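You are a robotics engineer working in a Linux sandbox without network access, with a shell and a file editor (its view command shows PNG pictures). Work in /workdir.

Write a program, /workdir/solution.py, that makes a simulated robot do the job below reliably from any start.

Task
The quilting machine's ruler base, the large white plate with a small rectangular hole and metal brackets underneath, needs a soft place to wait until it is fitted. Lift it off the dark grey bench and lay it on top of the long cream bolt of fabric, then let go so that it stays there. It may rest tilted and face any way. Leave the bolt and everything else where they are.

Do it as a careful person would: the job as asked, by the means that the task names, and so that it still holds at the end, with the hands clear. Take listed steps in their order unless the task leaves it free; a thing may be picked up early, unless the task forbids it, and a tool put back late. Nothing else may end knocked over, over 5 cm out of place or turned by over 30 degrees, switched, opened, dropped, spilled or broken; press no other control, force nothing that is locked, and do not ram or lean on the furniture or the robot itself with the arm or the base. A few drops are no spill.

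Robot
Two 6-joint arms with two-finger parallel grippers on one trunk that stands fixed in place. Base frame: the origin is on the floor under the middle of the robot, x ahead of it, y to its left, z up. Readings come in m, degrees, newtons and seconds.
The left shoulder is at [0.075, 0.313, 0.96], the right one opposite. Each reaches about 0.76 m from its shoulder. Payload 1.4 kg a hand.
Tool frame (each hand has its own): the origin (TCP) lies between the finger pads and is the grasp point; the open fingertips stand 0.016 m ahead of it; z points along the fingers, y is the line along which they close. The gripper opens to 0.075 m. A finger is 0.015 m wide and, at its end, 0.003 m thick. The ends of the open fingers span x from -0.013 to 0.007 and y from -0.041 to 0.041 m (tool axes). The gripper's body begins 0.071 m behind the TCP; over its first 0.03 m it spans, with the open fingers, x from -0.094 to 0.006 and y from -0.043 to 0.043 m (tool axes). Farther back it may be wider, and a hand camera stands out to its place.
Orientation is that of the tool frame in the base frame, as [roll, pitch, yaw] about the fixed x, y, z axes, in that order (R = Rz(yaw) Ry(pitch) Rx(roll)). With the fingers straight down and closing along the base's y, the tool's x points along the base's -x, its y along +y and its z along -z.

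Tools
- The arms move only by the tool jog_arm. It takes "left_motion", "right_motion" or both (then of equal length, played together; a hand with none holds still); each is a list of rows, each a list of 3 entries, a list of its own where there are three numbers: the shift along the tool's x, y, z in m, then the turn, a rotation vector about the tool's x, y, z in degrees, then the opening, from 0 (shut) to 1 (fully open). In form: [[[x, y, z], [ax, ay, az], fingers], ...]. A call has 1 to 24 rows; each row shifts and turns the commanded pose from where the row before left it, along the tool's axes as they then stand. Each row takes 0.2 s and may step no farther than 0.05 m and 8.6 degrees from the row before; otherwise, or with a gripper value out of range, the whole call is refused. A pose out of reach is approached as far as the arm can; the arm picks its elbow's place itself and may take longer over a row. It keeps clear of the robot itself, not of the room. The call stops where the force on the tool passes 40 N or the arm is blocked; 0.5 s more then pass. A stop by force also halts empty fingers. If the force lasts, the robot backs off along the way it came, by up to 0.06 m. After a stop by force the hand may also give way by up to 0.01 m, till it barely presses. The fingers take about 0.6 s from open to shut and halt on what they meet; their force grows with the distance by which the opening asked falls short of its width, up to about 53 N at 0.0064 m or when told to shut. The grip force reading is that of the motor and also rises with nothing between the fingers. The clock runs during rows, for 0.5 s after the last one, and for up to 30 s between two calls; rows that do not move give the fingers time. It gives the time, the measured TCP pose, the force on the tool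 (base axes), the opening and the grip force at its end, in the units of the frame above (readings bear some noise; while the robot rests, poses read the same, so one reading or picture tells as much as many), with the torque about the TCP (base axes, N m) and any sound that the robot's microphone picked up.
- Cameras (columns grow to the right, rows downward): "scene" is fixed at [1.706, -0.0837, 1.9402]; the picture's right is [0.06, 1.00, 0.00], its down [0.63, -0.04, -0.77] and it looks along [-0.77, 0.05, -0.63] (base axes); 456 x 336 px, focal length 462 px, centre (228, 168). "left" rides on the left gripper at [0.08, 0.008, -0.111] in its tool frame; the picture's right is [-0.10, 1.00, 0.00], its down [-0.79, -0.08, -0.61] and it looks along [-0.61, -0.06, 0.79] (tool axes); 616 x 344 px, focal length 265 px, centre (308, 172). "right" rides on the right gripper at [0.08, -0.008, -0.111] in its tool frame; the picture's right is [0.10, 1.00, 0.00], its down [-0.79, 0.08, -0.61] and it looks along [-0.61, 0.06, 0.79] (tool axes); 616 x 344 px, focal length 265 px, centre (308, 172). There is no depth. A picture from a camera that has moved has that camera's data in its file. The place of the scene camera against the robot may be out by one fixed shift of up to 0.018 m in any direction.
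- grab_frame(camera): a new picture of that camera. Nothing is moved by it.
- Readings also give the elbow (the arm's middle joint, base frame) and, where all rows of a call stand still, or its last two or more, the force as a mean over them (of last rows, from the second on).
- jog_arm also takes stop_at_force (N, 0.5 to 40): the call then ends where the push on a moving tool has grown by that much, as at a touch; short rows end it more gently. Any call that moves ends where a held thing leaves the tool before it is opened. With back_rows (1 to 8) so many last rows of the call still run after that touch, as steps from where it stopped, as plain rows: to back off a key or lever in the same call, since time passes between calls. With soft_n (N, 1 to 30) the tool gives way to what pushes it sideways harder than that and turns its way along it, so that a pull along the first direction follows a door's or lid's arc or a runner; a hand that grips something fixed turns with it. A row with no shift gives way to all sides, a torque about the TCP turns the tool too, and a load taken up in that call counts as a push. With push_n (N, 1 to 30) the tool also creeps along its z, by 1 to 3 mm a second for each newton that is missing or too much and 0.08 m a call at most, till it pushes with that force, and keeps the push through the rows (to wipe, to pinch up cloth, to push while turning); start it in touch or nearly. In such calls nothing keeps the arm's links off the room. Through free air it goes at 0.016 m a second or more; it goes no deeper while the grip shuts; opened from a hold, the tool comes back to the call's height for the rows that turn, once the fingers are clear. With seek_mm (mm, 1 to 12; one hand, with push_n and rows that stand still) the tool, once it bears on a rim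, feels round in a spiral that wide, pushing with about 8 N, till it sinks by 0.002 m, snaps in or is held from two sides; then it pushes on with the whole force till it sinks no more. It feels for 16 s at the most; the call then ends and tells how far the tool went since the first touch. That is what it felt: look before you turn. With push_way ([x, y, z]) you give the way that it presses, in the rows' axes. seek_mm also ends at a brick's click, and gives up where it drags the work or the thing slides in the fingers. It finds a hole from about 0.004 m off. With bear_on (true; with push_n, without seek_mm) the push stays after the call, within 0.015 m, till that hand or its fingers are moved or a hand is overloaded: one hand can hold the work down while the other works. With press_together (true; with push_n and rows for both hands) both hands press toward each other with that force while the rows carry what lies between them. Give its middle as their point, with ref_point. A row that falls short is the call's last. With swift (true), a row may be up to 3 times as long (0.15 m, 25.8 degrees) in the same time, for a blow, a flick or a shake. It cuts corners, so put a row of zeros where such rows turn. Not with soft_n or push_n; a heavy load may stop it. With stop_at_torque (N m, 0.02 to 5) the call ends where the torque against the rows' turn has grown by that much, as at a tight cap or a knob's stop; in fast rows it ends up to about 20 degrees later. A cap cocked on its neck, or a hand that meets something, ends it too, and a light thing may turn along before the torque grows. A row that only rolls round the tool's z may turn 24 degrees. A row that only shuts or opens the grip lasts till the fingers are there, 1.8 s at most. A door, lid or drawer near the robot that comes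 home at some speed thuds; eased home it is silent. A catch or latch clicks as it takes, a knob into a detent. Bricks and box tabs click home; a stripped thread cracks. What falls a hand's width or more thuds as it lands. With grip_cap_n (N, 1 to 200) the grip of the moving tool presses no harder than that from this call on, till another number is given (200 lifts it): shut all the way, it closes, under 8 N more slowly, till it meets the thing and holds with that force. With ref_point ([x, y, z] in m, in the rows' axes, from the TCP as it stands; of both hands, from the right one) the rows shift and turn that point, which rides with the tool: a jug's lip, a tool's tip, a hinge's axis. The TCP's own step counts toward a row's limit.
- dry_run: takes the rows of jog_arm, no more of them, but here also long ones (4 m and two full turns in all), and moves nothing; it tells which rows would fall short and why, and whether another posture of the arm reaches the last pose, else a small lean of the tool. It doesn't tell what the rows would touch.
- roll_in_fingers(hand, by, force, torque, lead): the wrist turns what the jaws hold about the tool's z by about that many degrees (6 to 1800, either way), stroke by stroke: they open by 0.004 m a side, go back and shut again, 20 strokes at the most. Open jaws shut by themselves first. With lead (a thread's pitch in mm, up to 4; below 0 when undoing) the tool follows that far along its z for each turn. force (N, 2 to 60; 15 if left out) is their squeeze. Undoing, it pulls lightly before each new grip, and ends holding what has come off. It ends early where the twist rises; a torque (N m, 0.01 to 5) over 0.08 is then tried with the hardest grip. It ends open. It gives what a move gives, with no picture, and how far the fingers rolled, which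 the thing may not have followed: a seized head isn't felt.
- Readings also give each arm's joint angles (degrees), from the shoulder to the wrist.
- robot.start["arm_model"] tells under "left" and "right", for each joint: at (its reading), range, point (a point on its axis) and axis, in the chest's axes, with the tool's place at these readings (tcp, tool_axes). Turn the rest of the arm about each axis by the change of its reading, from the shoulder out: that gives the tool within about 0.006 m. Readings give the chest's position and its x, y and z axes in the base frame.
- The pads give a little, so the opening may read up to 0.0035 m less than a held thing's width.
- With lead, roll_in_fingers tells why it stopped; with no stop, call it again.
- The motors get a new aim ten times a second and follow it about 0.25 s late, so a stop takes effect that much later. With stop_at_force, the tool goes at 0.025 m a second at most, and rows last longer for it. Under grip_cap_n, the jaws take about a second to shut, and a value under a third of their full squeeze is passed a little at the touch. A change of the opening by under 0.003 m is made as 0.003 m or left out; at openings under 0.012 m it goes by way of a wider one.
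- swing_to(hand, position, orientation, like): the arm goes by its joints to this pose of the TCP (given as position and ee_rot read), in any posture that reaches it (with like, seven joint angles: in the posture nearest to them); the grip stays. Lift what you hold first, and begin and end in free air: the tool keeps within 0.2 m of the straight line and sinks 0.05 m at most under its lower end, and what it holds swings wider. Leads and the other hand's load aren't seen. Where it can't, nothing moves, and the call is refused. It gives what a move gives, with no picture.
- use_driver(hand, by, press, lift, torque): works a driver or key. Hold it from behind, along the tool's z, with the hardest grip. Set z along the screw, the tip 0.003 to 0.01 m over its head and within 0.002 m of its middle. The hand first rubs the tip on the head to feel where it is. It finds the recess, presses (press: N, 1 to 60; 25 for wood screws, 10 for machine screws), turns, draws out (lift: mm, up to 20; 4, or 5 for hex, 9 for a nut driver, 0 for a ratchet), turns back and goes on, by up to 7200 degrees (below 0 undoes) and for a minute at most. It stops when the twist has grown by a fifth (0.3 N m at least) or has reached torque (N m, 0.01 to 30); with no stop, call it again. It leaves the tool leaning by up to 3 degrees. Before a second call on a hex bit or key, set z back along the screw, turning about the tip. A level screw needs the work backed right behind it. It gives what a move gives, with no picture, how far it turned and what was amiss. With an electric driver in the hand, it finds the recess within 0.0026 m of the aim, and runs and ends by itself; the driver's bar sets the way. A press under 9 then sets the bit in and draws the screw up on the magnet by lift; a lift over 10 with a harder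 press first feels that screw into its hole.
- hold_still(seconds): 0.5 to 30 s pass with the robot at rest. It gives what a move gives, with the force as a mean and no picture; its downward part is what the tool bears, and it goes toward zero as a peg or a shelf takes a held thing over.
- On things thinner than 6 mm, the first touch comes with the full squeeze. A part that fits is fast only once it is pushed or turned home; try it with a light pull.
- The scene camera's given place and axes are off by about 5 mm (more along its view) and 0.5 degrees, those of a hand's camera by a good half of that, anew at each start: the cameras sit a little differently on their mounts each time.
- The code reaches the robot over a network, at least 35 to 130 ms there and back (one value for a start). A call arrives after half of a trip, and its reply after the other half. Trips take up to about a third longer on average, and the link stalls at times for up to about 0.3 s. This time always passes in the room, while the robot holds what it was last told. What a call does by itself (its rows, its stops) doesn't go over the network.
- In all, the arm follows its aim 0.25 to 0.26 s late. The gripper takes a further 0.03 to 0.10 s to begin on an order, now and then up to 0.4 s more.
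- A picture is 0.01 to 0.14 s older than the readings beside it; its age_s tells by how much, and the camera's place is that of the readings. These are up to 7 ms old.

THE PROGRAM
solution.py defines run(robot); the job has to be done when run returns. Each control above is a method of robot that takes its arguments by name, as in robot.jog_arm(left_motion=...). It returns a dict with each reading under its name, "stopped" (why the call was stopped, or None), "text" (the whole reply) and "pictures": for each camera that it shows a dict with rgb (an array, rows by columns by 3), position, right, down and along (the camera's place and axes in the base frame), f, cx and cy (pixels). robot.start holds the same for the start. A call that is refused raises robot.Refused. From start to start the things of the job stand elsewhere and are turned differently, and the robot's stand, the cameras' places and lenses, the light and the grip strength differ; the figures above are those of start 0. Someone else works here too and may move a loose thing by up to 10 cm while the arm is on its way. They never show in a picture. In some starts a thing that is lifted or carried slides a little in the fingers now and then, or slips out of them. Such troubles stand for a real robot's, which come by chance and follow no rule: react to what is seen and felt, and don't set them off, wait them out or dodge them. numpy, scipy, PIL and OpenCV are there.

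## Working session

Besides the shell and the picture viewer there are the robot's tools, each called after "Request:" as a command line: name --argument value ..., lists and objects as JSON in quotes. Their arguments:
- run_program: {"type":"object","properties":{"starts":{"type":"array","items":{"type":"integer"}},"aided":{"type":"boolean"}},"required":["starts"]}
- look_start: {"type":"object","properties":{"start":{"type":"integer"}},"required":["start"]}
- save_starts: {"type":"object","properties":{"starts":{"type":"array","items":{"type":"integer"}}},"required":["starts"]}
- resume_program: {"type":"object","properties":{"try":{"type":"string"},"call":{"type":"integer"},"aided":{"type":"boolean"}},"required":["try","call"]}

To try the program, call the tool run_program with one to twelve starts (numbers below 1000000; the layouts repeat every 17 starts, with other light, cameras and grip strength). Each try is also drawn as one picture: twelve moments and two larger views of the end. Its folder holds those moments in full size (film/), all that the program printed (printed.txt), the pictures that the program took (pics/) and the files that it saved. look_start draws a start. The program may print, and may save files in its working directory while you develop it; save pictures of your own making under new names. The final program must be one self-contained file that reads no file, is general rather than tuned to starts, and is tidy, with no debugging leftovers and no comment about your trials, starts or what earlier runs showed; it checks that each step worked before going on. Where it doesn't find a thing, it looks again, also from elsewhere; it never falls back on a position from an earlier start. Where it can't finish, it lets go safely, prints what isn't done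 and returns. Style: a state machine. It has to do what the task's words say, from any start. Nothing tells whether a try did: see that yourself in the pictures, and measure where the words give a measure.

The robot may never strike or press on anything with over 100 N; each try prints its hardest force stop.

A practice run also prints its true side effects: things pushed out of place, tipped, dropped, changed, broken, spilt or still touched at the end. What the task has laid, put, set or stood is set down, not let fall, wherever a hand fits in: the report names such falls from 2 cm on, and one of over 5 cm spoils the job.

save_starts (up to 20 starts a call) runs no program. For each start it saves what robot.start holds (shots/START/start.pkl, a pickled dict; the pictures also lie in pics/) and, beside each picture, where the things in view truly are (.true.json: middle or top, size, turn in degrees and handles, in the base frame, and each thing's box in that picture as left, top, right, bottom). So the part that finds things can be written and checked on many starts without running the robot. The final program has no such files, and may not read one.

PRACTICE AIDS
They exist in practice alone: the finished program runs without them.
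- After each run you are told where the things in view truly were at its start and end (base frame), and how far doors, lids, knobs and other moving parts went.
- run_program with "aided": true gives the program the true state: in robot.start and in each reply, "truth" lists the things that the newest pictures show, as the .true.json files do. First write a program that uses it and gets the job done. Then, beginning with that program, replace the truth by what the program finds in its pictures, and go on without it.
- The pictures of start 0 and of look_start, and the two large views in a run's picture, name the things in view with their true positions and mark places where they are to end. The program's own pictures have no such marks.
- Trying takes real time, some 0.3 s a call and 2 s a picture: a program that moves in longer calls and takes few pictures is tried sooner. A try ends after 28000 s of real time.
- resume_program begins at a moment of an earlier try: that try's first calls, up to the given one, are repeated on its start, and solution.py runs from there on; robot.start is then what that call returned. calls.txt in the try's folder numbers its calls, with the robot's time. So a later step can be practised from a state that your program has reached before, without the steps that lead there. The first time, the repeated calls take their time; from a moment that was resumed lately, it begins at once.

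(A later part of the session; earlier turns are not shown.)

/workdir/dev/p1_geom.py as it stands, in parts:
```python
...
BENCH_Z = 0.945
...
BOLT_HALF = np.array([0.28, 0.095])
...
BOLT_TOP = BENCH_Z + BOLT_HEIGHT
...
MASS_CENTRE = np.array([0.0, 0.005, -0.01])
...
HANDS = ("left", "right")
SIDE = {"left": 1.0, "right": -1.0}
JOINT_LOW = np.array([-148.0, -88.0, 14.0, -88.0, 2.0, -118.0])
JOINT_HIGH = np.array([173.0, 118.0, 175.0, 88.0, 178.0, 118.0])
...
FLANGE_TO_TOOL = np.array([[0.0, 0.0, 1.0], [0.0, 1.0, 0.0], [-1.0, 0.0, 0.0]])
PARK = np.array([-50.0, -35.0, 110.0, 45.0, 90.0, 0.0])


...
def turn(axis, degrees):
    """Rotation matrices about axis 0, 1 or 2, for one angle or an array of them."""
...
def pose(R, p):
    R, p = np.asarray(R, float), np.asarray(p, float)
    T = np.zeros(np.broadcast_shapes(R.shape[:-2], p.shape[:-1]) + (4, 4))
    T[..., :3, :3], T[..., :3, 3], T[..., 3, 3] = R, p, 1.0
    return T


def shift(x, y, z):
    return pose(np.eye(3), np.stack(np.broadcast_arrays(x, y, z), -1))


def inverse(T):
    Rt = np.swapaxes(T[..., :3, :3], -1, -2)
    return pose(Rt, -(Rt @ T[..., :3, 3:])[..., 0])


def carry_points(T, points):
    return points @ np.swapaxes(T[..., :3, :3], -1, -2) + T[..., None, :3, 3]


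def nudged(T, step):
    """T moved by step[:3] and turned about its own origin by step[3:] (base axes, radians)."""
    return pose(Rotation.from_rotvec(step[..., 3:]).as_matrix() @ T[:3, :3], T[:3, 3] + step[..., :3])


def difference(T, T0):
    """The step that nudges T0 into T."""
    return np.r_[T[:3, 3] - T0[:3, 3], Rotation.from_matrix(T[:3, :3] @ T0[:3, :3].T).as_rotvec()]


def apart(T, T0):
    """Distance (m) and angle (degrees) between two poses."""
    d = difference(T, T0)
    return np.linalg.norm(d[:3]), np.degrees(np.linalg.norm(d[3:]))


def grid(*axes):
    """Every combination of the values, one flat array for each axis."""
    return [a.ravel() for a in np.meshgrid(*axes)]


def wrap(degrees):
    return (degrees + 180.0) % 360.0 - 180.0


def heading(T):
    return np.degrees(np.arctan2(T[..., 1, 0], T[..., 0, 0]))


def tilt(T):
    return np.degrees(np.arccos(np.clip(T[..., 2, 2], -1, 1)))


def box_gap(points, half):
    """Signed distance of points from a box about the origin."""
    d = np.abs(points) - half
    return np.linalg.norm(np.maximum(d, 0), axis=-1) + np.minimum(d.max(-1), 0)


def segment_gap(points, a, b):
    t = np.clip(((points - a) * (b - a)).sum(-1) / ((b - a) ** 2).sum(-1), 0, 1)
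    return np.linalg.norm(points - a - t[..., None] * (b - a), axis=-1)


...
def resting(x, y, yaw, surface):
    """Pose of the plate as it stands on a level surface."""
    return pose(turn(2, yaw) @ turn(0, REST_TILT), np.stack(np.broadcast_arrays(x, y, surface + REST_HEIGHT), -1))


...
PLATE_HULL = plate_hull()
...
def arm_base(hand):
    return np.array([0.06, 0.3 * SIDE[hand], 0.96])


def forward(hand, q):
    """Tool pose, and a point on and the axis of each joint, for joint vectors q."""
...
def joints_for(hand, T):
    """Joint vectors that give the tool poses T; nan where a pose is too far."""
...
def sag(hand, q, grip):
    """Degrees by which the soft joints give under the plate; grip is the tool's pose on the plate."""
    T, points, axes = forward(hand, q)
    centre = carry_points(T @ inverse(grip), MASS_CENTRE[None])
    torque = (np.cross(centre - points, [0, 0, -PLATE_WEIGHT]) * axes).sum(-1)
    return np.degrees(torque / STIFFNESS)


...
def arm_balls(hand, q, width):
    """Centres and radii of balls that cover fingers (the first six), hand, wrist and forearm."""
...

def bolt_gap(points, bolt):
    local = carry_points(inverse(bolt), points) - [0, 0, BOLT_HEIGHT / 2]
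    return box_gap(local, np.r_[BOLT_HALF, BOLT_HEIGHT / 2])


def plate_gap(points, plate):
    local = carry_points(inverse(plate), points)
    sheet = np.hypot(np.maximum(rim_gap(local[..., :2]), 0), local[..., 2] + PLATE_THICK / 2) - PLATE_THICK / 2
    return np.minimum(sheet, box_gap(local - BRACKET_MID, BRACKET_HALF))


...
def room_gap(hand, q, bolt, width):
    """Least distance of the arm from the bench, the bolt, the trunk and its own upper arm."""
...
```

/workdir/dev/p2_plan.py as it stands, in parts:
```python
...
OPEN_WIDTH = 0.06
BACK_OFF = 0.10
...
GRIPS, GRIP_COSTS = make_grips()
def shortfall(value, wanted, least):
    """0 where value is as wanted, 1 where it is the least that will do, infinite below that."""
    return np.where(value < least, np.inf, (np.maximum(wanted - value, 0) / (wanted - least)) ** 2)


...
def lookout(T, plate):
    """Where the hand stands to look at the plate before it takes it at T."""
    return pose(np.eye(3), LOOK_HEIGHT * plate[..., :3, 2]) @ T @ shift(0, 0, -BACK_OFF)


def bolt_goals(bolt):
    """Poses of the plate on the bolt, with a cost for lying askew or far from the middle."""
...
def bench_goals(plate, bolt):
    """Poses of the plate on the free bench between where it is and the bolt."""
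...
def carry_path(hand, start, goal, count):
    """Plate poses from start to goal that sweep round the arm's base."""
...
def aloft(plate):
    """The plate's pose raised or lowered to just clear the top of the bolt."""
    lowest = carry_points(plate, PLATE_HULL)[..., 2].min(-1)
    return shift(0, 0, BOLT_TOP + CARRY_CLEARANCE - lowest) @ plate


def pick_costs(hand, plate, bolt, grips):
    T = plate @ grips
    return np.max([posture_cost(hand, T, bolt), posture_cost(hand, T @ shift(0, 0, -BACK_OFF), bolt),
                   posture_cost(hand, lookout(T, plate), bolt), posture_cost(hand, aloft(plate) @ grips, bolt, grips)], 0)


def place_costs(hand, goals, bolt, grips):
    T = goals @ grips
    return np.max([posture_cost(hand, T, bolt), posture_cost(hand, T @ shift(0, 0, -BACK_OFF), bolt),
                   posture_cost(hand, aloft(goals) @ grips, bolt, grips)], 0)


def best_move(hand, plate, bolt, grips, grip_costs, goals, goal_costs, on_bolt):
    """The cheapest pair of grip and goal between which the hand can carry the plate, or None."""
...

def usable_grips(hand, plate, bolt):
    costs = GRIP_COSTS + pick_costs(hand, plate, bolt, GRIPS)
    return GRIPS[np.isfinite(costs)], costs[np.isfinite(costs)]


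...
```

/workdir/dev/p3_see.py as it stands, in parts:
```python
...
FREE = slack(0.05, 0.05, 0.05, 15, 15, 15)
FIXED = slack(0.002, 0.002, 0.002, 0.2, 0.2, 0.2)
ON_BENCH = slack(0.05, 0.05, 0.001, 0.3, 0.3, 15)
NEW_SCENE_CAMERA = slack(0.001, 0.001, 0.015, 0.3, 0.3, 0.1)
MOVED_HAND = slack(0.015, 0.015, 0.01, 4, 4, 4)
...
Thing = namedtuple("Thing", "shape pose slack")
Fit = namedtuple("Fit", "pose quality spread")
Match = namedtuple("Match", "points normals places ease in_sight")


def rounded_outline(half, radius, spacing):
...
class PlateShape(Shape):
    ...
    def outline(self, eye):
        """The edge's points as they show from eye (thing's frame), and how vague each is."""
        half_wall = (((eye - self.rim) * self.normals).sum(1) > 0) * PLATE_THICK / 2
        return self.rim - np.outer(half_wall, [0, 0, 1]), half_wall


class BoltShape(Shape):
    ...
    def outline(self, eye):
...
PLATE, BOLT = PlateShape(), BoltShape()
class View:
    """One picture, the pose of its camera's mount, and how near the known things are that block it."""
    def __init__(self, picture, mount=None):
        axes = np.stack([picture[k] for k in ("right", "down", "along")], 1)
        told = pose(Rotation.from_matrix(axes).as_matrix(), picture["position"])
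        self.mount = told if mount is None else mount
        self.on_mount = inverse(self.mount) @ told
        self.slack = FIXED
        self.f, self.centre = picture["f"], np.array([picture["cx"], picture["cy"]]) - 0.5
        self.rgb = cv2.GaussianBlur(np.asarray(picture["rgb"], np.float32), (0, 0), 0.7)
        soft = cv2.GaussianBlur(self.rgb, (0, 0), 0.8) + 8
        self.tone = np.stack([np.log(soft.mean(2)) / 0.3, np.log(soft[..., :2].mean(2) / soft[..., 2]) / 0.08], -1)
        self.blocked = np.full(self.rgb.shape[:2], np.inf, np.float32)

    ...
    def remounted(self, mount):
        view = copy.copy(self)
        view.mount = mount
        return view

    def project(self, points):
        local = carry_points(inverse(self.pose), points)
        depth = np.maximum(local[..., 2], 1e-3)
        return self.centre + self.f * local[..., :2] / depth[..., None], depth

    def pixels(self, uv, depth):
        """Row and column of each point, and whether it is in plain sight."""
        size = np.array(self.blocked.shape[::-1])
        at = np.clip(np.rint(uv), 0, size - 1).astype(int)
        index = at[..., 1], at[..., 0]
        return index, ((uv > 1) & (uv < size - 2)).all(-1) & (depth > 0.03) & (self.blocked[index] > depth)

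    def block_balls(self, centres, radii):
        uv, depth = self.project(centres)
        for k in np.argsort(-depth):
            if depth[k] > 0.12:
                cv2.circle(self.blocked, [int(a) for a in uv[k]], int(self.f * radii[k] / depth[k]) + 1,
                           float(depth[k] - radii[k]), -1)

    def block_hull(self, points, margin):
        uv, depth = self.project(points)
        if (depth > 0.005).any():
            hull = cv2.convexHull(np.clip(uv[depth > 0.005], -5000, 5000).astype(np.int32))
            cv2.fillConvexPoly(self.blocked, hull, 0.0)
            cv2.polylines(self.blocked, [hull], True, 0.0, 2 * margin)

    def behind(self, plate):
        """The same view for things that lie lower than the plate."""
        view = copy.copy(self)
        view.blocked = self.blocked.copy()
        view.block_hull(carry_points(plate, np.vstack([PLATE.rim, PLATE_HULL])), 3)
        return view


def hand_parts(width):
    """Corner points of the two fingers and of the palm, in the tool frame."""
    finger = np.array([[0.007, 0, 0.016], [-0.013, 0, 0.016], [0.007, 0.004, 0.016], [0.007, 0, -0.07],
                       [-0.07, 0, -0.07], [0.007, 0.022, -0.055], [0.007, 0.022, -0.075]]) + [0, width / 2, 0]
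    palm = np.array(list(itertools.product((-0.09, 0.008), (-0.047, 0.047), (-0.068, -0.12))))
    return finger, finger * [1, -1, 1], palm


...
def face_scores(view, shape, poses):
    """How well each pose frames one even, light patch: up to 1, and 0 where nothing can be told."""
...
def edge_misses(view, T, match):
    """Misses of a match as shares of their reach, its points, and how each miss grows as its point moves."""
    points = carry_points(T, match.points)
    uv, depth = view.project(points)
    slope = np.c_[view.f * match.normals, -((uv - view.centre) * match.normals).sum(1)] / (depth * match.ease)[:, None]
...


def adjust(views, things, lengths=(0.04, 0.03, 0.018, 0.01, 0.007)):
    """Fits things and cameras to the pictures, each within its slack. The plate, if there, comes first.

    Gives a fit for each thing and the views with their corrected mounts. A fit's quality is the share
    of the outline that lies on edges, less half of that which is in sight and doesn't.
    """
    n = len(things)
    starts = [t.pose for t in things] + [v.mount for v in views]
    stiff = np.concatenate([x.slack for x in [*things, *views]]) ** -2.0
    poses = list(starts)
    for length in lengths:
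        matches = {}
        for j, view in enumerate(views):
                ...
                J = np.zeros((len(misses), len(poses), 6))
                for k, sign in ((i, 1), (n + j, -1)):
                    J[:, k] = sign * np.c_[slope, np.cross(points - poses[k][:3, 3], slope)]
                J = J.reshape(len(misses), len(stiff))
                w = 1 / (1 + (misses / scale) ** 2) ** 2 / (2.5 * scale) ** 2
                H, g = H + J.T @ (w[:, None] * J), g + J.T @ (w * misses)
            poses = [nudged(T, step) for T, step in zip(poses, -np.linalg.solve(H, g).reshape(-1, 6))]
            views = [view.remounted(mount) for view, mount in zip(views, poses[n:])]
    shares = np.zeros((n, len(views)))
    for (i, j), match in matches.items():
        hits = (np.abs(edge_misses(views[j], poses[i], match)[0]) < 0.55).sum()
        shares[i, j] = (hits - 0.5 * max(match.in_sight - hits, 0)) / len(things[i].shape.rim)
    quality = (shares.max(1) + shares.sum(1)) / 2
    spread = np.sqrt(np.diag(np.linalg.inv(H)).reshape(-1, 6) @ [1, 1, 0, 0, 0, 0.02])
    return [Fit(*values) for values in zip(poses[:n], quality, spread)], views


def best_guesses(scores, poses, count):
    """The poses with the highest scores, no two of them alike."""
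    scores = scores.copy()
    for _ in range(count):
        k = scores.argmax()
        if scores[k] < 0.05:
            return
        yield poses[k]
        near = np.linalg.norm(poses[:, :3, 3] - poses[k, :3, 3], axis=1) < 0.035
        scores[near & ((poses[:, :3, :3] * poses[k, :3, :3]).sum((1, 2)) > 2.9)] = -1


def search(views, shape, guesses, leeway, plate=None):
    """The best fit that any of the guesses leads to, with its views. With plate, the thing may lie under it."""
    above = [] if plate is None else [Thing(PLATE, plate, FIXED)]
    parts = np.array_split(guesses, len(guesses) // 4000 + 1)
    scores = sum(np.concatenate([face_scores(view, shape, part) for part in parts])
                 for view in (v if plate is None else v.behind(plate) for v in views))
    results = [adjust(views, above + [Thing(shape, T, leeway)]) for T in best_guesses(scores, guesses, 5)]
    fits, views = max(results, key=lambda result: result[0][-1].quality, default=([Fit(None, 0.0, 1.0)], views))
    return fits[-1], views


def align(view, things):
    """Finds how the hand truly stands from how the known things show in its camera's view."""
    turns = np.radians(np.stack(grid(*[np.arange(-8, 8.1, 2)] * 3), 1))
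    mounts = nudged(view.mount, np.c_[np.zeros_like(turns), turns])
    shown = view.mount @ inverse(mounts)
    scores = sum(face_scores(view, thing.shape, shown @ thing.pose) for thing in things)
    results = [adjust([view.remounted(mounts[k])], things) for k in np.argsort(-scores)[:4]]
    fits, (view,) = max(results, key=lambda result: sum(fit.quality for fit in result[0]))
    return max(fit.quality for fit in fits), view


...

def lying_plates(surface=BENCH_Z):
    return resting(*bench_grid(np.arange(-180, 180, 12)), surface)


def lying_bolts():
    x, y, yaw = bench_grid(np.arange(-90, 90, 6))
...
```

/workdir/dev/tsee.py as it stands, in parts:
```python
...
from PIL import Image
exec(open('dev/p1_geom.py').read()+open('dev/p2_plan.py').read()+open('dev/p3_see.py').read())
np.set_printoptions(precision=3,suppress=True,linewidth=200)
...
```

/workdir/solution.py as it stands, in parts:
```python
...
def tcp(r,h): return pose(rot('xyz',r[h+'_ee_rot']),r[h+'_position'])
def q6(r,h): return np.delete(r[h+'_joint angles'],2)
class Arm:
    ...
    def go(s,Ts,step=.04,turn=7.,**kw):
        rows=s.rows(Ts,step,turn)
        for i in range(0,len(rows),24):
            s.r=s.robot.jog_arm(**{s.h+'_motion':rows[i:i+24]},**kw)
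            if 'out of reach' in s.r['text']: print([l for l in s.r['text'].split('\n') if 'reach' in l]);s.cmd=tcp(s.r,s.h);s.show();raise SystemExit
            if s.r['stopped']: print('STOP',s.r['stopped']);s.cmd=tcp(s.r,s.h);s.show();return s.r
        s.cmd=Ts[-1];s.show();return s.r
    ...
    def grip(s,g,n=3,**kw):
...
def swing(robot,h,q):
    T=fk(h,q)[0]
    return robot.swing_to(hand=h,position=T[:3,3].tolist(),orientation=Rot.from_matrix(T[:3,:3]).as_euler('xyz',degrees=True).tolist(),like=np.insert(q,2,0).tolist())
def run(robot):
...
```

```bash
cd /workdir; python3 - <<'E'
s=open('dev/p1_geom.py').read()
s=s.replace("PARK = np.array([-50.0, -35.0, 110.0, 45.0, 90.0, 0.0])\n","FULL_WIDTH = 0.075\n")
s=s.replace('''def bolt_gap(points, bolt):''','''def whole_arm(hand, q):
    """The balls of an arm with open fingers, closed up along the forearm and down to the shoulder."""
    centres, radii = arm_balls(hand, q, FULL_WIDTH)
    shoulder, elbow, bend = np.moveaxis(forward(hand, q)[1][..., 1:4, :], -2, 0)
    more = [elbow + t * (end - elbow) for end in (shoulder, bend) for t in (0.17, 0.33, 0.5, 0.67, 0.83)]
    return np.concatenate([centres, np.stack(more, -2)], -2), np.r_[radii, [0.04] * len(more)]


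def balls_gap(centres, radii, others, other_radii):
    """Least distance between each set of balls and one other set."""
    squares = (centres ** 2).sum(-1)[..., None] + (others ** 2).sum(-1) - 2 * centres @ others.T
    return (np.sqrt(np.maximum(squares, 0)) - radii[:, None] - other_radii).min((-1, -2))


def bolt_gap(points, bolt):''')
open('dev/p1_geom.py','w').write(s)
s=open('dev/p2_plan.py').read()
a=s.index("def usable_grips")
s=s[:a]+'''def usable_grips(plate, bolt):
    """For each hand, the grips with which it can lift the plate, and their costs."""
    costs = {hand: GRIP_COSTS + pick_costs(hand, plate, bolt, GRIPS) for hand in HANDS}
    return {hand: (GRIPS[np.isfinite(c)], c[np.isfinite(c)]) for hand, c in costs.items() if np.isfinite(c).any()}


def relay_goals(plate, bolt):
    """Places on the bench from which a hand, with a new grip, can reach the bolt, and their costs."""
    finals, final_costs = bolt_goals(bolt)
    goals = bench_goals(plate, bolt)
    onward = np.full(len(goals), np.inf)
    for hand in HANDS:
        costs = GRIP_COSTS + (final_costs + place_costs(hand, finals[None], bolt, GRIPS[:, None])).min(1)
        ok = np.isfinite(costs)
        picks = costs[ok] + pick_costs(hand, goals[:, None], bolt, GRIPS[ok][None])
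        onward = np.minimum(onward, picks.min(1, initial=np.inf))
    return goals[np.isfinite(onward)], onward[np.isfinite(onward)]


def make_plan(plate, bolt, choices, old_goal=None):
    """The best move onto the bolt, else to a better place on the bench; it leans to the old goal. Or None."""
    for on_bolt in (True, False) if choices else ():
        goals, costs = bolt_goals(bolt) if on_bolt else relay_goals(plate, bolt)
        if old_goal is not None:
            costs = costs + np.minimum(np.abs((goals - old_goal) * [3, 3, 3, 20]).sum((1, 2)), 1.0)
        plans = [best_move(hand, plate, bolt, *choices[hand], goals, costs, on_bolt) for hand in choices]
        if any(plans):
            return min(filter(None, plans), key=lambda plan: plan.cost)
    return None


def straight_down(plate, bolt):
    """The plate's pose lowered till it meets the bench or the bolt."""
    hull = carry_points(plate, PLATE_HULL)
    over_bolt = box_gap(carry_points(inverse(bolt), hull)[:, :2], BOLT_HALF) < 0
    return shift(0, 0, -(hull[:, 2] - np.where(over_bolt, BOLT_TOP, BENCH_Z)).min()) @ plate


def lies_on_bolt(plate, bolt):
    """Whether the bolt alone bears the plate: its middle is over the cloth and all of it is off the bench."""
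    middle = carry_points(inverse(bolt) @ plate, MASS_CENTRE[None])[0]
    lowest = carry_points(plate, PLATE_HULL)[:, 2].min()
    return box_gap(middle[:2], BOLT_HALF) < -0.01 and BENCH_Z + 0.015 < lowest < BOLT_TOP + 0.02


def travel_gaps(hand, q, plate, bolt, other_arm):
    """Least distance of the empty arm from all that is known. Low flight over the bench counts as near."""
    centres, radii = arm_balls(hand, q, FULL_WIDTH)
    clutter = box_gap(centres - [0.75, 0, BENCH_Z], np.array([0.39, 1.0, 0.13])) - radii
    gaps = [room_gap(hand, q, bolt, FULL_WIDTH), np.maximum(clutter.min(-1), 0.03),
            balls_gap(centres, radii, *other_arm) - 0.03,
            np.linalg.norm((forward(hand, q)[1][..., 4, :] - arm_base(hand))[..., :2], axis=-1) - 0.06]
    if plate is not None:
        gaps.append((plate_gap(centres, plate) - radii).min(-1))
    return np.min(gaps, 0)


def route(start, goal, gaps):
    """Corners of a way through joint space that keeps gaps(q) wide, or None."""
    rng = np.random.default_rng(0)
    least = min(gaps(start), gaps(goal), 0.025) - 0.005
    best = np.linspace(start, goal, 4)
    t = np.linspace(0, 1, 14, endpoint=False)[:, None]
    for spread in (30, 30, 15, 8):
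        corners = np.repeat(best[None], 80, 0)
        noise = rng.normal(size=(80, 2, 6)) * np.linspace(0, spread, 80)[:, None, None]
        corners[:, 1:3] = np.clip(corners[:, 1:3] + noise, JOINT_LOW + 4, JOINT_HIGH - 4)
        legs = np.diff(corners, axis=1)
        gap = gaps(corners[:, :-1, None] + t * legs[:, :, None])
        nearness = (np.maximum(0.07 - gap, 0) / 0.03) ** 2
        cost = (np.linalg.norm(legs, axis=-1) * (1 + 2 * nearness.mean(-1))).sum(-1)
        k = np.argmin(cost + 1e5 * np.maximum(least - gap.min((1, 2)), 0))
        best, narrowest = corners[k], gap[k].min()
    return best if narrowest >= least else None


def watch_postures(hand):
    """Joint vectors that hold the hand high up on its own side."""
    low, high = [-40, -40, 40, -60, 25, -100], [55, 15, 120, 78, 155, 100]
    q = np.random.default_rng(0).uniform(low, high, (12000, 6))
    centres = arm_balls(hand, q, FULL_WIDTH)[0][:, :-4]
    x, y, z = np.moveaxis(centres * [1, SIDE[hand], 1], -1, 0)
    fits = ((x > 0.15) & (x < 0.6) & (y > 0.2) & (y < 0.68) & (z > 1.2)).all(1)
    return q[fits & (room_gap(hand, q, None, FULL_WIDTH) > 0.05)]
'''
open('dev/p2_plan.py','w').write(s)
E
cat > dev/p4_run.py <<'E'


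# ------------------------------------------------------------------ motion

HELD_WIDTHS = (0.003, 0.012)
LOADED_STEP = 3.5


class Trouble(Exception):
    """A step didn't work. The text tells which."""


class Arm:
    """One arm: its last command, its readings, and how far the hand truly stands from them."""

    def __init__(self, job, hand):
        self.job, self.hand = job, hand
        self.aim = self.tool
        self.opening = 1.0
        self.error = np.zeros(6)
        self.grip = None
        self.share, self.trim = 0.0, np.zeros(6)
        self.watching = self.sighted = False

    def reads(self, name):
        return self.job.reading[f"{self.hand}_{name}"]

    @property
    def tool(self):
        return pose(Rotation.from_euler("xyz", self.reads("ee_rot"), degrees=True).as_matrix(), self.reads("position"))

    @property
    def joints(self):
        return np.delete(self.reads("joint angles"), 2)

    @property
    def holding(self):
        return self.opening == 0 and HELD_WIDTHS[0] < self.reads("width") < HELD_WIDTHS[1]

    def command(self, control, **arguments):
        """Makes one call, and tells whether it ran to its end."""
        self.watching = self.sighted = False
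        try:
            reply = self.job.reading = getattr(self.job.robot, control)(**arguments)
        except self.job.robot.Refused as refusal:
            raise Trouble(f"a move was refused ({refusal})")
        if reply["stopped"] or "out of reach" in reply["text"]:
            self.aim = self.tool
            return False
        return True

    def glide(self, poses, step=0.04, angle=7.0):
        """Takes the empty hand through the poses in straight lines."""
        rows, last = [], self.aim
        for T in poses:
            distance, turned = apart(T, last)
            count = int(max(distance / step, turned / angle)) + 1
            for between in nudged(last, np.linspace(0, 1, count + 1)[1:, None] * difference(T, last)):
                row = difference(inverse(last) @ between, np.eye(4))
                rows.append([row[:3].tolist(), np.degrees(row[3:]).tolist(), self.opening])
                last = between
        self.aim = last
        for k in range(0, len(rows), 24):
            if not self.command("jog_arm", **{f"{self.hand}_motion": rows[k:k + 24]}):
                raise Trouble(f"the {self.hand} arm was stopped on its way")

    def reach(self, T, step=0.04):
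        """Brings the hand truly to T, making up for how it stands and for how it trails."""
        target = nudged(T, -self.error)
        self.glide([target], step)
        self.glide([nudged(target, np.clip(difference(target, self.tool), -0.03, 0.03) * 0.7)], step)

    def set_fingers(self, width):
        self.opening = width / FULL_WIDTH
        self.command("jog_arm", **{f"{self.hand}_motion": [[[0, 0, 0], [0, 0, 0], self.opening]] * 5})

    def swing(self, q):
        """Moves by the joints. Unlike a jog, this bears with an arm that hangs far under its command."""
        q = np.clip(q, JOINT_LOW + 0.5, JOINT_HIGH - 0.5)
        self.aim = forward(self.hand, q)[0]
        return self.command("swing_to", hand=self.hand, position=self.aim[:3, 3].tolist(),
                            orientation=Rotation.from_matrix(self.aim[:3, :3]).as_euler("xyz", degrees=True).tolist(),
                            like=np.insert(q, 2, 0).tolist())

    def bear(self, q, share=1.0):
        """Goes in small steps to the command at which the joints stand at q under that share of the plate."""
        start = joints_for(self.hand, self.aim)
        end = q + share * (self.trim - sag(self.hand, q, self.grip))
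        for command in np.linspace(start, end, int(np.abs(end - start).max() / (1.3 * LOADED_STEP)) + 2)[1:]:
            went = self.swing(command)
            if not self.holding:
                raise Trouble("the plate left the fingers")
            if not went:
                raise Trouble("the arm was stopped while it held the plate")

    def carry(self, plates, steer=True):
        """Takes the held plate through the poses. With steer, it learns from where the joints get to."""
        path = joints_for(self.hand, plates @ self.grip)
        if not np.isfinite(path).all():
            raise Trouble("the plate's way is out of reach")
        last = path[0]
        for k, q in enumerate(path):
            if k == len(path) - 1 or np.abs(path[k + 1] - last).max() > LOADED_STEP:
                self.bear(q)
                last = q
                if steer:
                    self.trim = np.clip(self.trim + 0.3 * (q - self.joints), -5, 5)


# ----------------------------------------------------------------- the job

FOUND = 0.3
MAX_PICKS = 6
MAX_TROUBLES = 12


class Job:
    """A state machine: each state is a method that returns the next one."""

    def __init__(self, robot):
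        self.robot, self.reading = robot, robot.start
        self.arms = {hand: Arm(self, hand) for hand in HANDS}
        self.lenses = {hand: self.hand_view(hand, robot.start["pictures"][hand]) for hand in HANDS}
        self.scene_mount = None
        self.plate = self.bolt = self.plan = None
        self.leeway = ON_BENCH
        self.picks = self.legs = 0

    @property
    def arm(self):
        return self.arms[self.plan.hand]

    def other(self, arm):
        return self.arms[HANDS[1 - HANDS.index(arm.hand)]]

    def run(self):
        state, troubles = self.survey, 0
        while state is not None:
            try:
                state = state()
            except Trouble as trouble:
                troubles += 1
                print(f"{state.__name__}: {trouble}")
                if troubles > MAX_TROUBLES + 3:
                    print("Not done: the ruler base doesn't lie on the bolt.")
                    return
                self.giving_up = troubles >= MAX_TROUBLES
                state = self.recover

    giving_up = False

    # Looking.

    def hand_view(self, hand, picture):
        arm = self.arms[hand]
        view = View(picture, arm.tool)
        for part in hand_parts(arm.reads("width")):
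            view.block_hull(carry_points(arm.tool, part), 6)
        view.slack = FIXED if arm.sighted else MOVED_HAND
        return view.remounted(nudged(arm.tool, arm.error))

    def view(self, camera):
        picture = self.robot.grab_frame(camera=camera)["pictures"][camera]
        if camera in HANDS:
            view = self.hand_view(camera, picture)
        else:
            view = View(picture)
            self.scene_eye = view.pose[:3, 3]
            if self.scene_mount is None:
                view.slack = NEW_SCENE_CAMERA
            else:
                view = view.remounted(self.scene_mount)
        for hand, arm in self.arms.items():
            if hand != camera:
                view.block_balls(*whole_arm(hand, arm.joints))
        return view

    def find(self, views, expected):
        """Fits for plate and bolt: where they are expected if that fits well, else wherever they fit best."""
        plate = bolt = NOTHING
        if expected is not None and self.bolt is not None:
            (plate, bolt), _ = adjust(views, [Thing(PLATE, expected, self.leeway), Thing(BOLT, self.bolt, ON_BENCH)])
        if plate.doubt > 0.15 and expected is not None and self.leeway is FREE:
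            plate = better(plate, search(views, PLATE, poses_near(expected), FREE))
        if plate.doubt > 0.15 and not any(arm.holding for arm in self.arms.values()):
            plate = better(plate, search(views, PLATE, lying_plates(BENCH_Z), self.leeway))
        if plate.quality < FOUND and self.leeway is FREE:
            plate = better(plate, search(views, PLATE, lying_plates(BOLT_TOP), FREE))
        if bolt.doubt > 0.15:
            above = plate.pose if plate.quality >= FOUND else expected
            bolt = better(bolt, search(views, BOLT, lying_bolts(), ON_BENCH, above))
        return [Thing(shape, fit.pose, leeway) for shape, fit, leeway
                in ((PLATE, plate, self.leeway), (BOLT, bolt, ON_BENCH)) if fit.quality >= FOUND]

    def glance(self, expected):
        """Updates plate and bolt from the scene camera and the watching hands. Tells whether both were seen."""
        views = {"scene": self.view("scene")}
        views.update({hand: self.view(hand) for hand, arm in self.arms.items() if arm.sighted})
        things = self.find(list(views.values()), expected)
        for hand, arm in self.arms.items():
            if arm.watching and not arm.sighted:
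                view = self.view(hand)
                things = things or self.find([view], expected)
                quality, view = align(view, things) if things else (0, view)
                if quality >= FOUND:
                    views[hand] = view
                    if len(things) < 2:
                        things = self.find(list(views.values()), expected)
        if len(things) < 2:
            return False
        fits, fitted = adjust(list(views.values()), things, (0.012, 0.007))
        if min(fit.quality for fit in fits) < FOUND:
            return False
        self.plate, self.bolt = (fit.pose for fit in fits)
        for camera, view in zip(views, fitted):
            if camera == "scene" and self.scene_mount is None:
                self.scene_mount = view.mount
            elif camera in HANDS and not self.arms[camera].sighted:
                self.arms[camera].error = difference(view.mount, self.arms[camera].tool)
                self.arms[camera].sighted = True
        return True

    def look(self, spare):
        """Finds plate and bolt; where that fails, the spare arms look from other places."""
        holders = [arm for arm in self.arms.values() if arm.grip is not None]
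        expected = holders[0].tool @ inverse(holders[0].grip) if holders else self.plate
        tried = []
        while not self.glance(expected):
            if len(tried) >= 3 * len(spare):
                raise Trouble("the plate or the bolt isn't to be seen")
            for arm in spare:
                tried.append(arm.tool[:3, 3])
                self.watch(arm, [] if expected is None else [expected], tried)

    def has_moved(self):
        """Looks, and tells whether the plate or the bolt is no longer where the plan took it to be."""
        plate, bolt = self.plate, self.bolt
        self.look([self.other(self.arm)])
        (slid, turned), gone = apart(self.plate, plate), apart(self.bolt, bolt)[0]
        return slid > 0.009 or turned > 3 or gone > 0.02

    # Moving an empty arm.

    def travel(self, arm, goal):
        other = self.other(arm)
        balls = whole_arm(other.hand, other.joints)
        corners = route(arm.joints, goal, lambda q: travel_gaps(arm.hand, q, self.plate, self.bolt, balls))
        if corners is None:
            raise Trouble(f"the {arm.hand} arm has no free way")
        path = [np.linspace(a, b, int(np.abs(b - a).max() / 4) + 2)[1:] for a, b in zip(corners, corners[1:])]
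        arm.glide(forward(arm.hand, np.vstack(path))[0])

    def watch(self, arm, plates, shunned=(), work=()):
        """Raises a hand to where it sees the bolt and these poses of the plate, out of everyone's way.

        Work holds the other arm's coming joint vectors, shunned the places from which it saw too little.
        """
        q = watch_postures(arm.hand)
        T, other = forward(arm.hand, q)[0], self.other(arm)
        centres, radii = whole_arm(arm.hand, q)
        view = self.lenses[arm.hand].remounted(T)
        faces = [(PLATE, P) for P in plates] + ([] if self.bolt is None else [(BOLT, self.bolt)])
        if self.bolt is None or not plates:
            faces += [(PLATE, shift(0.6, y, BOLT_TOP)) for y in (-0.2, 0.2)]
        cost = np.abs(q - arm.joints).sum(1) / 2000
        for shape, P in faces:
            points = carry_points(P, shape.inside[::3])
            sight = view.pose[:, :3, 3] - P[:3, 3]
            facing = np.clip(sight @ P[:3, 2] / np.linalg.norm(sight, axis=1), 0, 0.6) / 0.6
            hidden = segment_gap(centres[:, ::2, None], points, self.scene_eye) < radii[::2, None] + 0.02
            cost += (1 - facing * view.pixels(*view.project(points))[1].mean(1)) ** 2 + hidden.any(1).mean(1)
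        for busy in [other.joints, *work]:
            cost += 3 * shortfall(balls_gap(centres, radii, *whole_arm(other.hand, busy)), 0.15, 0.06)
        for P in plates:
            cost += 3 * shortfall((plate_gap(centres, P) - radii).min(1), 0.15, 0.08)
        for place in shunned:
            cost += 2 * shortfall(np.linalg.norm(T[:, :3, 3] - place, axis=1), 0.25, 0.0)
        if not np.isfinite(cost.min()):
            raise Trouble(f"the {arm.hand} arm has no place to wait")
        self.travel(arm, q[cost.argmin()])
        arm.watching = True

    # The states.

    def survey(self):
        """Finds the things and sees what is left to do."""
        self.look(list(self.arms.values()))
        if self.picks and lies_on_bolt(self.plate, self.bolt):
            return self.finish
        return self.give_up if self.giving_up or self.picks >= MAX_PICKS else self.prepare

    def prepare(self):
        """Chooses hand, grip and goal, and sets the other hand to watch."""
        self.plan = make_plan(self.plate, self.bolt, usable_grips(self.plate, self.bolt))
        if self.plan is None:
            raise Trouble("no hand can take the plate where it lies")
        path = carry_path(self.plan.hand, aloft(self.plate), aloft(self.plan.goal), 4)
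        self.watch(self.other(self.arm), [self.plate, path[-1]], work=joints_for(self.plan.hand, path @ self.plan.grip))
        return self.approach

    def approach(self):
        """Brings the hand above its way in, and finds from there how it truly stands to the plate."""
        arm = self.arm
        arm.opening = OPEN_WIDTH / FULL_WIDTH
        self.travel(arm, joints_for(arm.hand, lookout(self.plate @ self.plan.grip, self.plate)))
        if self.has_moved():
            return self.prepare
        for rise in (0.0, 0.04, -0.03):
            if rise:
                arm.glide([shift(0, 0, rise) @ arm.aim])
            quality, view = align(self.view(arm.hand), [Thing(PLATE, self.plate, FIXED)])
            if quality >= FOUND * 0.6:
                arm.error = difference(view.mount, arm.tool)
                return self.take
        raise Trouble("the hand's camera doesn't show the plate")

    def take(self):
        """Slides the fingers over the rim and shuts them."""
        arm, T = self.arm, self.plate @ self.plan.grip
        arm.reach(T @ shift(0, 0, -BACK_OFF))
        if self.has_moved():
            return self.prepare
        self.near_plate = True
        arm.reach(T, 0.012)
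        if self.has_moved():
            return self.let_go
        self.picks += 1
        arm.set_fingers(0.0)
        if not arm.holding:
            raise Trouble("the fingers didn't shut on the plate")
        arm.grip = inverse(self.plate) @ arm.tool
        return self.lift

    near_plate = False

    def lift(self):
        """Takes over the plate's weight and raises it above the height of the bolt."""
        arm = self.arm
        self.leeway, self.legs, arm.trim = FREE, 0, np.zeros(6)
        arm.bear(joints_for(arm.hand, self.plate @ arm.grip))
        arm.carry(carry_path(arm.hand, self.plate, aloft(self.plate), 30))
        return self.carry

    def carry(self):
        """Sees how the plate sits in the fingers, and takes it a leg nearer to its goal."""
        arm = self.arm
        self.look([self.other(arm)])
        arm.grip = inverse(self.plate) @ arm.tool
        plan = make_plan(self.plate, self.bolt, {arm.hand: (arm.grip[None], np.zeros(1))}, self.plan.goal)
        self.legs += 1
        if plan is None or self.legs > 14:
            raise Trouble("the plate can't be brought to its goal in this grip")
        self.plan, above = plan, aloft(plan.goal)
        distance, angle = apart(self.plate, above)
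        if distance < 0.018 and angle < 4:
            return self.set_down
        level = aloft(resting(*self.plate[:2, 3], heading(self.plate), BENCH_Z))
        path = carry_path(arm.hand, level, above, 100)
        arm.carry(np.concatenate([carry_path(arm.hand, self.plate, level, 20),
                                  path[:int(100 / max(round(distance / 0.2), 1))]]))
        return self.carry

    def set_down(self):
        """Lowers the plate, hands its weight over, and sees that it stands as it should."""
        arm, goal = self.arm, self.plan.goal
        self.lower(arm, goal)
        bolt = self.bolt
        self.look([self.other(arm)])
        distance, angle = apart(inverse(self.bolt) @ self.plate, inverse(bolt) @ goal)
        if self.plan.on_bolt and (distance > 0.025 or angle > 10) and self.picks < MAX_PICKS:
            self.picks += 1
            arm.grip = inverse(self.plate) @ arm.tool
            return self.lift
        return self.let_go

    def lower(self, arm, goal):
        arm.carry(carry_path(arm.hand, arm.tool @ inverse(arm.grip), goal, 30), steer=False)
        q = joints_for(arm.hand, goal @ arm.grip)
        for share in (0.8, 0.6, 0.4, 0.2, 0.0):
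            arm.bear(q, share)
        for _ in range(2):
            arm.bear(arm.joints, 0.0)
        self.plate = arm.tool @ inverse(arm.grip)

    def let_go(self):
        """Opens the fingers and draws them off the plate along its faces."""
        arm, normal = self.arm, self.plate[:3, 2]
        arm.grip = None
        arm.set_fingers(OPEN_WIDTH)
        out = np.cross(normal, np.cross(normal, arm.tool[:3, 2]))
        arm.glide([shift(*(BACK_OFF * out / np.linalg.norm(out))) @ arm.aim], 0.012)
        self.near_plate = False
        return self.survey

    def recover(self):
        """After trouble: puts down what is held, where it is, and gets the hand clear."""
        if self.plan is None or not self.near_plate:
            return self.give_up if self.giving_up else self.survey
        arm = self.arm
        if arm.grip is not None:
            self.plate = arm.tool @ inverse(arm.grip) if arm.holding else self.plate
            if arm.holding:
                self.lower(arm, straight_down(self.plate, self.bolt))
        return self.let_go

    def finish(self):
        """Takes the hand away, and makes sure that the plate stays."""
        if not self.arm.watching:
            self.watch(self.arm, [self.plate])
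            return self.survey
        print("Done: the ruler base lies on the bolt.")

    def give_up(self):
        print("Not done: the ruler base doesn't lie on the bolt.")


def run(robot):
    Job(robot).run()
E
python3 - <<'E'
s=open('/workdir/dev/p3_see.py').read()
s=s.replace('''Fit = namedtuple("Fit", "pose quality spread")''','''Fit = namedtuple("Fit", "pose quality doubt")''')
s=s.replace('''Match = namedtuple("Match", "points normals places ease in_sight")
''','''Match = namedtuple("Match", "points normals places ease in_sight")
NOTHING = Fit(None, 0.0, 1.0)
''')
a=s.index("    shares = np.zeros((n, len(views)))");b=s.index("def best_guesses")
s=s[:a]+'''    hits, lacks = np.zeros((2, n, len(views)))
    for (i, j), match in matches.items():
        count = (np.abs(edge_misses(views[j], poses[i], match)[0]) < 0.55).sum()
        hits[i, j], lacks[i, j] = np.array([count, max(match.in_sight - count, 0)]) / len(things[i].shape.rim)
    shares = hits - 0.5 * lacks
    quality = (shares.max(1) + shares.sum(1)) / 2
    doubt = (lacks.sum(1) + 0.05) / (hits.sum(1) + lacks.sum(1) + 0.05)
    return [Fit(*values) for values in zip(poses[:n], quality, doubt)], views


def better(*fits):
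    return max(fits, key=lambda fit: fit.quality)


'''+s[b:]
s=s.replace('''of the outline that lies on edges, less half of that which is in sight and doesn't.''','''of the outline that lies on edges, less half of that which is in sight and doesn't. Its doubt is
    the part of what is in sight that doesn't.''')
a=s.index('    """The best fit that any');b=s.index("def align")
s=s[:a]+'''    """The best fit that any of the guesses leads to. With plate, the thing may lie under it."""
    above = [] if plate is None else [Thing(PLATE, plate, FIXED)]
    parts = np.array_split(guesses, len(guesses) // 4000 + 1)
    scores = sum(np.concatenate([face_scores(view, shape, part) for part in parts])
                 for view in (v if plate is None else v.behind(plate) for v in views))
    return better(NOTHING, *(adjust(views, above + [Thing(shape, T, leeway)])[0][-1]
                             for T in best_guesses(scores, guesses, 5)))


'''+s[b:]
s=s.replace("def lying_plates(surface=BENCH_Z):",'''def poses_near(T):
    """Where a plate may be that has slid in the fingers, tipped or fallen a short way."""
    aside = np.arange(-0.06, 0.061, 0.03)
    *moves, roll, pitch, yaw = grid(aside, aside, aside[:-1], (-20, -10, 0, 10, 20), (-14, 0, 14), np.arange(-30, 31, 10))
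    return shift(*moves) @ T @ pose(turn(2, yaw) @ turn(1, pitch) @ turn(0, roll), np.zeros(3))


def lying_plates(surface):''')
open('/workdir/dev/p3_see.py','w').write(s)
E
cat > dev/debug.py <<'E'


# ---- development only
import time as _time
from PIL import Image as _Image
np.set_printoptions(precision=3, suppress=True, linewidth=220)
_log = open('log.txt', 'w')
def log(*a):
    print(*a, file=_log, flush=True)
def _desc(T):
    return 'None' if T is None else f"{T[:3,3]} yaw {heading(T):.1f} tilt {tilt(T):.1f}"
def _draw(v, things, sc=1.5):
    im = cv2.resize(v.rgb.astype(np.uint8), None, fx=sc, fy=sc, interpolation=cv2.INTER_CUBIC)
    m = cv2.resize(np.isfinite(v.blocked).astype(np.uint8), im.shape[1::-1], interpolation=cv2.INTER_NEAREST) > 0
    im[m, 2] = np.minimum(im[m, 2].astype(int) + 40, 255)
    for sh, T in things:
        if T is None: continue
        uv, d = v.project(carry_points(T, sh.outline(carry_points(inverse(T), v.pose[None, :3, 3])[0])[0]))
        for p, z in zip(uv, d):
            if z > .03 and abs(p).max() < 3000:
                cv2.circle(im, [int(round((a + .5) * sc - .5)) for a in p], 1, (255, 0, 0) if sh is PLATE else (0, 255, 0), -1)
    return im
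_n = [0]
def _save(tag, views, things):
    _n[0] += 1
    ims = [_draw(v, things) for v in views]
    h = max(i.shape[0] for i in ims)
    _Image.fromarray(np.hstack([np.pad(i, ((0, h - i.shape[0]), (0, 0), (0, 0))) for i in ims])).save(f'v{_n[0]:02d}_{tag}.jpg', quality=88)
    return _n[0]
_adjust, _align, _search, _make_plan = adjust, align, search, make_plan
def adjust(views, things, *a):
    fits, vs = _adjust(views, things, *a)
    if a:
        n = _save('look', vs, [(t.shape, f.pose) for t, f in zip(things, fits)])
        log(f'   v{n} look', len(vs), *[f'| {_desc(f.pose)} q {f.quality:.2f} d {f.doubt:.2f}' for f in fits])
    return fits, vs
def align(view, things):
    q, v = _align(view, things)
    d = difference(v.mount, view.mount)
    log(f'   v{_save("align", [v], [(t.shape, t.pose) for t in things])} align q {q:.2f}', d[:3], np.degrees(d[3:]).round(1))
    return q, v
def search(views, shape, guesses, *a):
    f = _search(views, shape, guesses, *a)
    log('     search', 'plate' if shape is PLATE else 'bolt', len(guesses), _desc(f.pose), f'q {f.quality:.2f} d {f.doubt:.2f}')
    return f
def make_plan(plate, bolt, *a):
    p = _make_plan(plate, bolt, *a)
    if p is None: log('   plan None')
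    else:
        g = p.grip; l = inverse(bolt) @ p.goal
        log(f"   plan {p.hand} bolt={p.on_bolt} cost {p.cost:.2f} grip {g[:3,3]} hd {np.degrees(np.arctan2(g[1,2],g[0,2])):.1f} droop {np.degrees(g[2,2]):.1f} roll {np.degrees(g[2,0]):.1f} along {l[0,3]:.2f} skew {wrap(2*(90-heading(l)))/2:.0f} goal {_desc(p.goal)}")
    return p
def _wrap_state(name):
    f = getattr(Job, name)
    def g(self):
        log(f"{name} t={self.reading['time_s']} cpu={_time.process_time():.1f}")
        try: return f(self)
        except Trouble as e:
            log('  TROUBLE', e); raise
    g.__name__ = name
    setattr(Job, name, g)
for _s in 'survey prepare approach take lift carry set_down let_go recover finish give_up nudge'.split():
    if hasattr(Job, _s): _wrap_state(_s)
_command = Arm.command
def _cmd(self, control, **a):
    aim = self.aim
    ok = _command(self, control, **a)
    r = self.job.reading
    d = difference(self.tool, aim)
    extra = ' '.join(l for l in r['text'].split('\n') if l.startswith(('sound', 'heard')) or 'thud' in l or 'reach' in l)
    log(f"      {control[:5]} {self.hand[0]} t {r['time_s']} q {self.joints} off {(joints_for(self.hand, aim) - self.joints).round(1)} e {d[:3]} w {self.reads('width')} F {self.reads('wrist_force')}", r['stopped'] or '', extra)
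    return ok
Arm.command = _cmd
class _Spy:
    def __init__(s, robot): s.r = robot
    def __getattr__(s, k): return getattr(s.r, k)
    def grab_frame(s, camera):
        r = s.r.grab_frame(camera=camera)
        t = r.get('truth')
        if t and camera == 'scene':
            t = t['things'] if isinstance(t, dict) else t
            log('     truth', *[f"| {x['name']} {x['centre']} yaw {x.get('yaw')} tilt {x.get('tilt')}" for x in t if x['name'] in ('ruler base', 'fabric bolt')])
        return r
def run(robot):
    Job(_Spy(robot)).run()
E
cat > dev/build.sh <<'E'
#!/bin/sh
cd /workdir
cat dev/p1_geom.py dev/p2_plan.py dev/p3_see.py dev/p4_run.py > solution.py
[ "$1" = final ] || cat dev/debug.py >> solution.py
python3 -c "import ast;ast.parse(open('solution.py').read())"
E
chmod +x dev/build.sh; dev/build.sh; cd /tmp; OMP_NUM_THREADS=1 python3 - <<'E'
import time,pickle
exec(open('/workdir/solution.py').read())
t=time.time();print(len(watch_postures('left')),len(watch_postures('right')),time.time()-t)
class R:
    class Refused(Exception):pass
    start=pickle.load(open('/workdir/shots/2/start.pkl','rb'))
    def grab_frame(s,camera): return s.start
    def jog_arm(s,**k): print(k);raise SystemExit
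run(R())
E
cat /tmp/log.txt
```

```text
2290 2290 0.24673867225646973
{'right_motion': [[[-0.013872687300576919, -0.006096659093051848, -0.017978614257107006], [2.7874729037049377, -5.055867690296442, -2.9003827654334726], 1.0], [[-0.014003054208072574, -0.00654707684626088, -0.0183667625503251], [2.866172419789266, -4.91679044403039, -2.8782491806368524], 1.0], [[-0.014347057747725211, -0.007065512969428145, -0.018892601385549934], [3.0186343231008, -4.824237324772357, -2.9503369075109496], 1.0], [[-0.014693346111166294, -0.007641081965326757, -0.019409484995072446], [3.1687602016709366, -4.7259505132334185, -3.017478085728902], 1.0], [[-0.011812055667134003, -0.0031498732703276744, -0.0081277241288501], [1.4508302988731272, -2.8058510287360034, -1.9858775602578147], 1.0], [[-0.012073933131968584, -0.003761327336808451, -0.007455120093426637], [1.4508302988731285, -2.805851028736003, -1.9858775602578196], 1.0], [[-0.012207599564191929, -0.0035781996849723052, -0.008244620128481817], [1.4867235654184097, -2.796860802889218, -2.0111723499328997], 1.0], [[-0.012456181833328639, -0.004216104390558639, -0.007541270388411125], [1.4867235654184077, -2.796860802889219, -2.011172349932905], 1.0], [[-0.01257534020236617, -0.004067281742428319, -0.008348722318641366], [1.5281617894162534, -2.785859308013405, -2.0281465366152305], 1.0], [[-0.012807802155373693, -0.004729649987258555, -0.007614048941144591], [1.5281617894162542, -2.785859308013405, -2.028146536615233], 1.0], [[-0.012907218841849422, -0.004618046698007694, -0.008440756840643049], [1.575803084238137, -2.771918753615091, -2.037469973430385], 1.0], [[-0.013120722672924745, -0.005302687506784087, -0.007674449252215831], [1.5758030842381412, -2.7719187536150915, -2.037469973430381], 1.0], [[-0.01319501574867199, -0.005230278455832238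, -0.008521627024574319], [1.630116131484519, -2.7540151258624275, -2.039913109110421], 1.0], [[-0.013386757127483717, -0.00593483060881228, -0.007723658442323367], [1.6301161314845158, -2.754015125862421, -2.039913109110421], 1.0], [[-0.0213110628631058, -0.011781300306887177, -0.018571277189945556], [3.275775611975739, -4.464686653439115, -3.5198319911441223], 1.0], [[-0.021513723759774672, -0.012802158540368369, -0.018731830356927215], [3.3988669540559067, -4.372679233766781, -3.553435222256655], 1.0], [[-0.02164568428610869, -0.013882610159598574, -0.018880641718045377], [3.5245171191108824, -4.272159915160732, -3.5832182195613287], 1.0], [[-0.021699958333393332, -0.01501757482603372, -0.019018276053953426], [3.6522717429793463, -4.162388571700208, -3.6099425542456998], 1.0]]}
survey t=0.0 cpu=0.7
     search plate 33540 [0.526 0.255 1.012] yaw 2.1 tilt 25.2 q 1.00 d 0.05
     search bolt 33540 [ 0.612 -0.179  0.945] yaw -17.9 tilt 0.0 q 1.00 d 0.05
   v1 look 1 | [0.527 0.255 1.012] yaw 2.1 tilt 25.2 q 1.00 d 0.05 | [ 0.613 -0.179  0.945] yaw -17.9 tilt 0.1 q 1.00 d 0.05
prepare t=0.0 cpu=1.5
   plan left bolt=True cost 2.15 grip [-0.137  0.094 -0.004] hd -40.0 droop 0.0 roll -0.0 along -0.02 skew 40 goal [ 0.584 -0.203  1.058] yaw 32.1 tilt 25.3
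```

```bash
cd /workdir; python3 - <<'E'
s=open('dev/p4_run.py').read()
s=s.replace('''        self.plate, self.bolt = (fit.pose for fit in fits)
''','''        plate, bolt = (fit.pose for fit in fits)
        self.plate = plate if self.leeway is FREE else resting(*plate[:2, 3], heading(plate), BENCH_Z)
        self.bolt = pose(turn(2, heading(bolt)), np.r_[bolt[:2, 3], BENCH_Z])
''')
open('dev/p4_run.py','w').write(s)
E
dev/build.sh
```

```text
(no output)
```

Request:
run_program --starts '[2]' --aided true

```text
start 2: the program ran to its end; ended at 62 s after 49 calls; force stops 0; side effects: none; picture: runs/011_start2/film.png
truly, at the start (base frame, m): ruler base middle [0.528, 0.263, 0.974], turned 3.0 degrees; fabric bolt middle [0.622, -0.188, 0.967], turned -18.0 degrees; clamp bracket middle [0.478, 0.29, 1.001], slid to 0.0 (shut -0.002, open 0.0); left bench drawer middle [0.525, 0.474, 0.847], slid to 0.0 (shut 0.0, open 0.34); hex key middle [0.65, 0.45, 0.947], turned -80.0 degrees
truly, at the end (base frame, m): ruler base middle [0.474, 0.269, 0.974], turned -5.0 degrees; fabric bolt middle [0.622, -0.188, 0.967], turned -18.0 degrees; clamp bracket middle [0.428, 0.302, 1.001], slid to -0.0 (shut -0.002, open 0.0); knurled clamp knob middle [0.427, 0.318, 0.958], turned to 2.4 degrees (shut 0.0, open 1584.0); hex key middle [0.65, 0.45, 0.947], turned -80.0 degrees; terry wiping pad middle [0.65, 0.59, 0.956]
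truly, parts that move: clamp bracket slides from -2 (shut) to 0 (open) mm: 0 at the start, 0 to 0 on the way, -0 at the end; left bench drawer slides from 0 (shut) to 340 (open) mm: 0 at the start, 0 to 0 on the way, 0 at the end; knurled clamp knob turns from 0 (shut) to 1584 (open) degrees: 0 at the start, 0 to 2.4 on the way, 2.4 at the end
lift: the plate left the fingers
let_go: the left arm was stopped on its way
let_go: the left arm was stopped on its way
let_go: the left arm was stopped on its way
let_go: the left arm was stopped on its way
let_go: the left arm was stopped on its way
let_go: the left arm was stopped on its way
let_go: the left arm was stopped on its way
let_go: the left arm was stopped on its way
let_go: the left arm was stopped on its way
let_go: the left arm was stopped on its way
let_go: the left arm was stopped on its way
let_go: the left arm was stopped on its way
let_go: the left arm was stopped on its way
let_go: the left arm was stopped on its way
let_go: the left arm was stopped on its way
Not done: the ruler base doesn't lie on the bolt.
```

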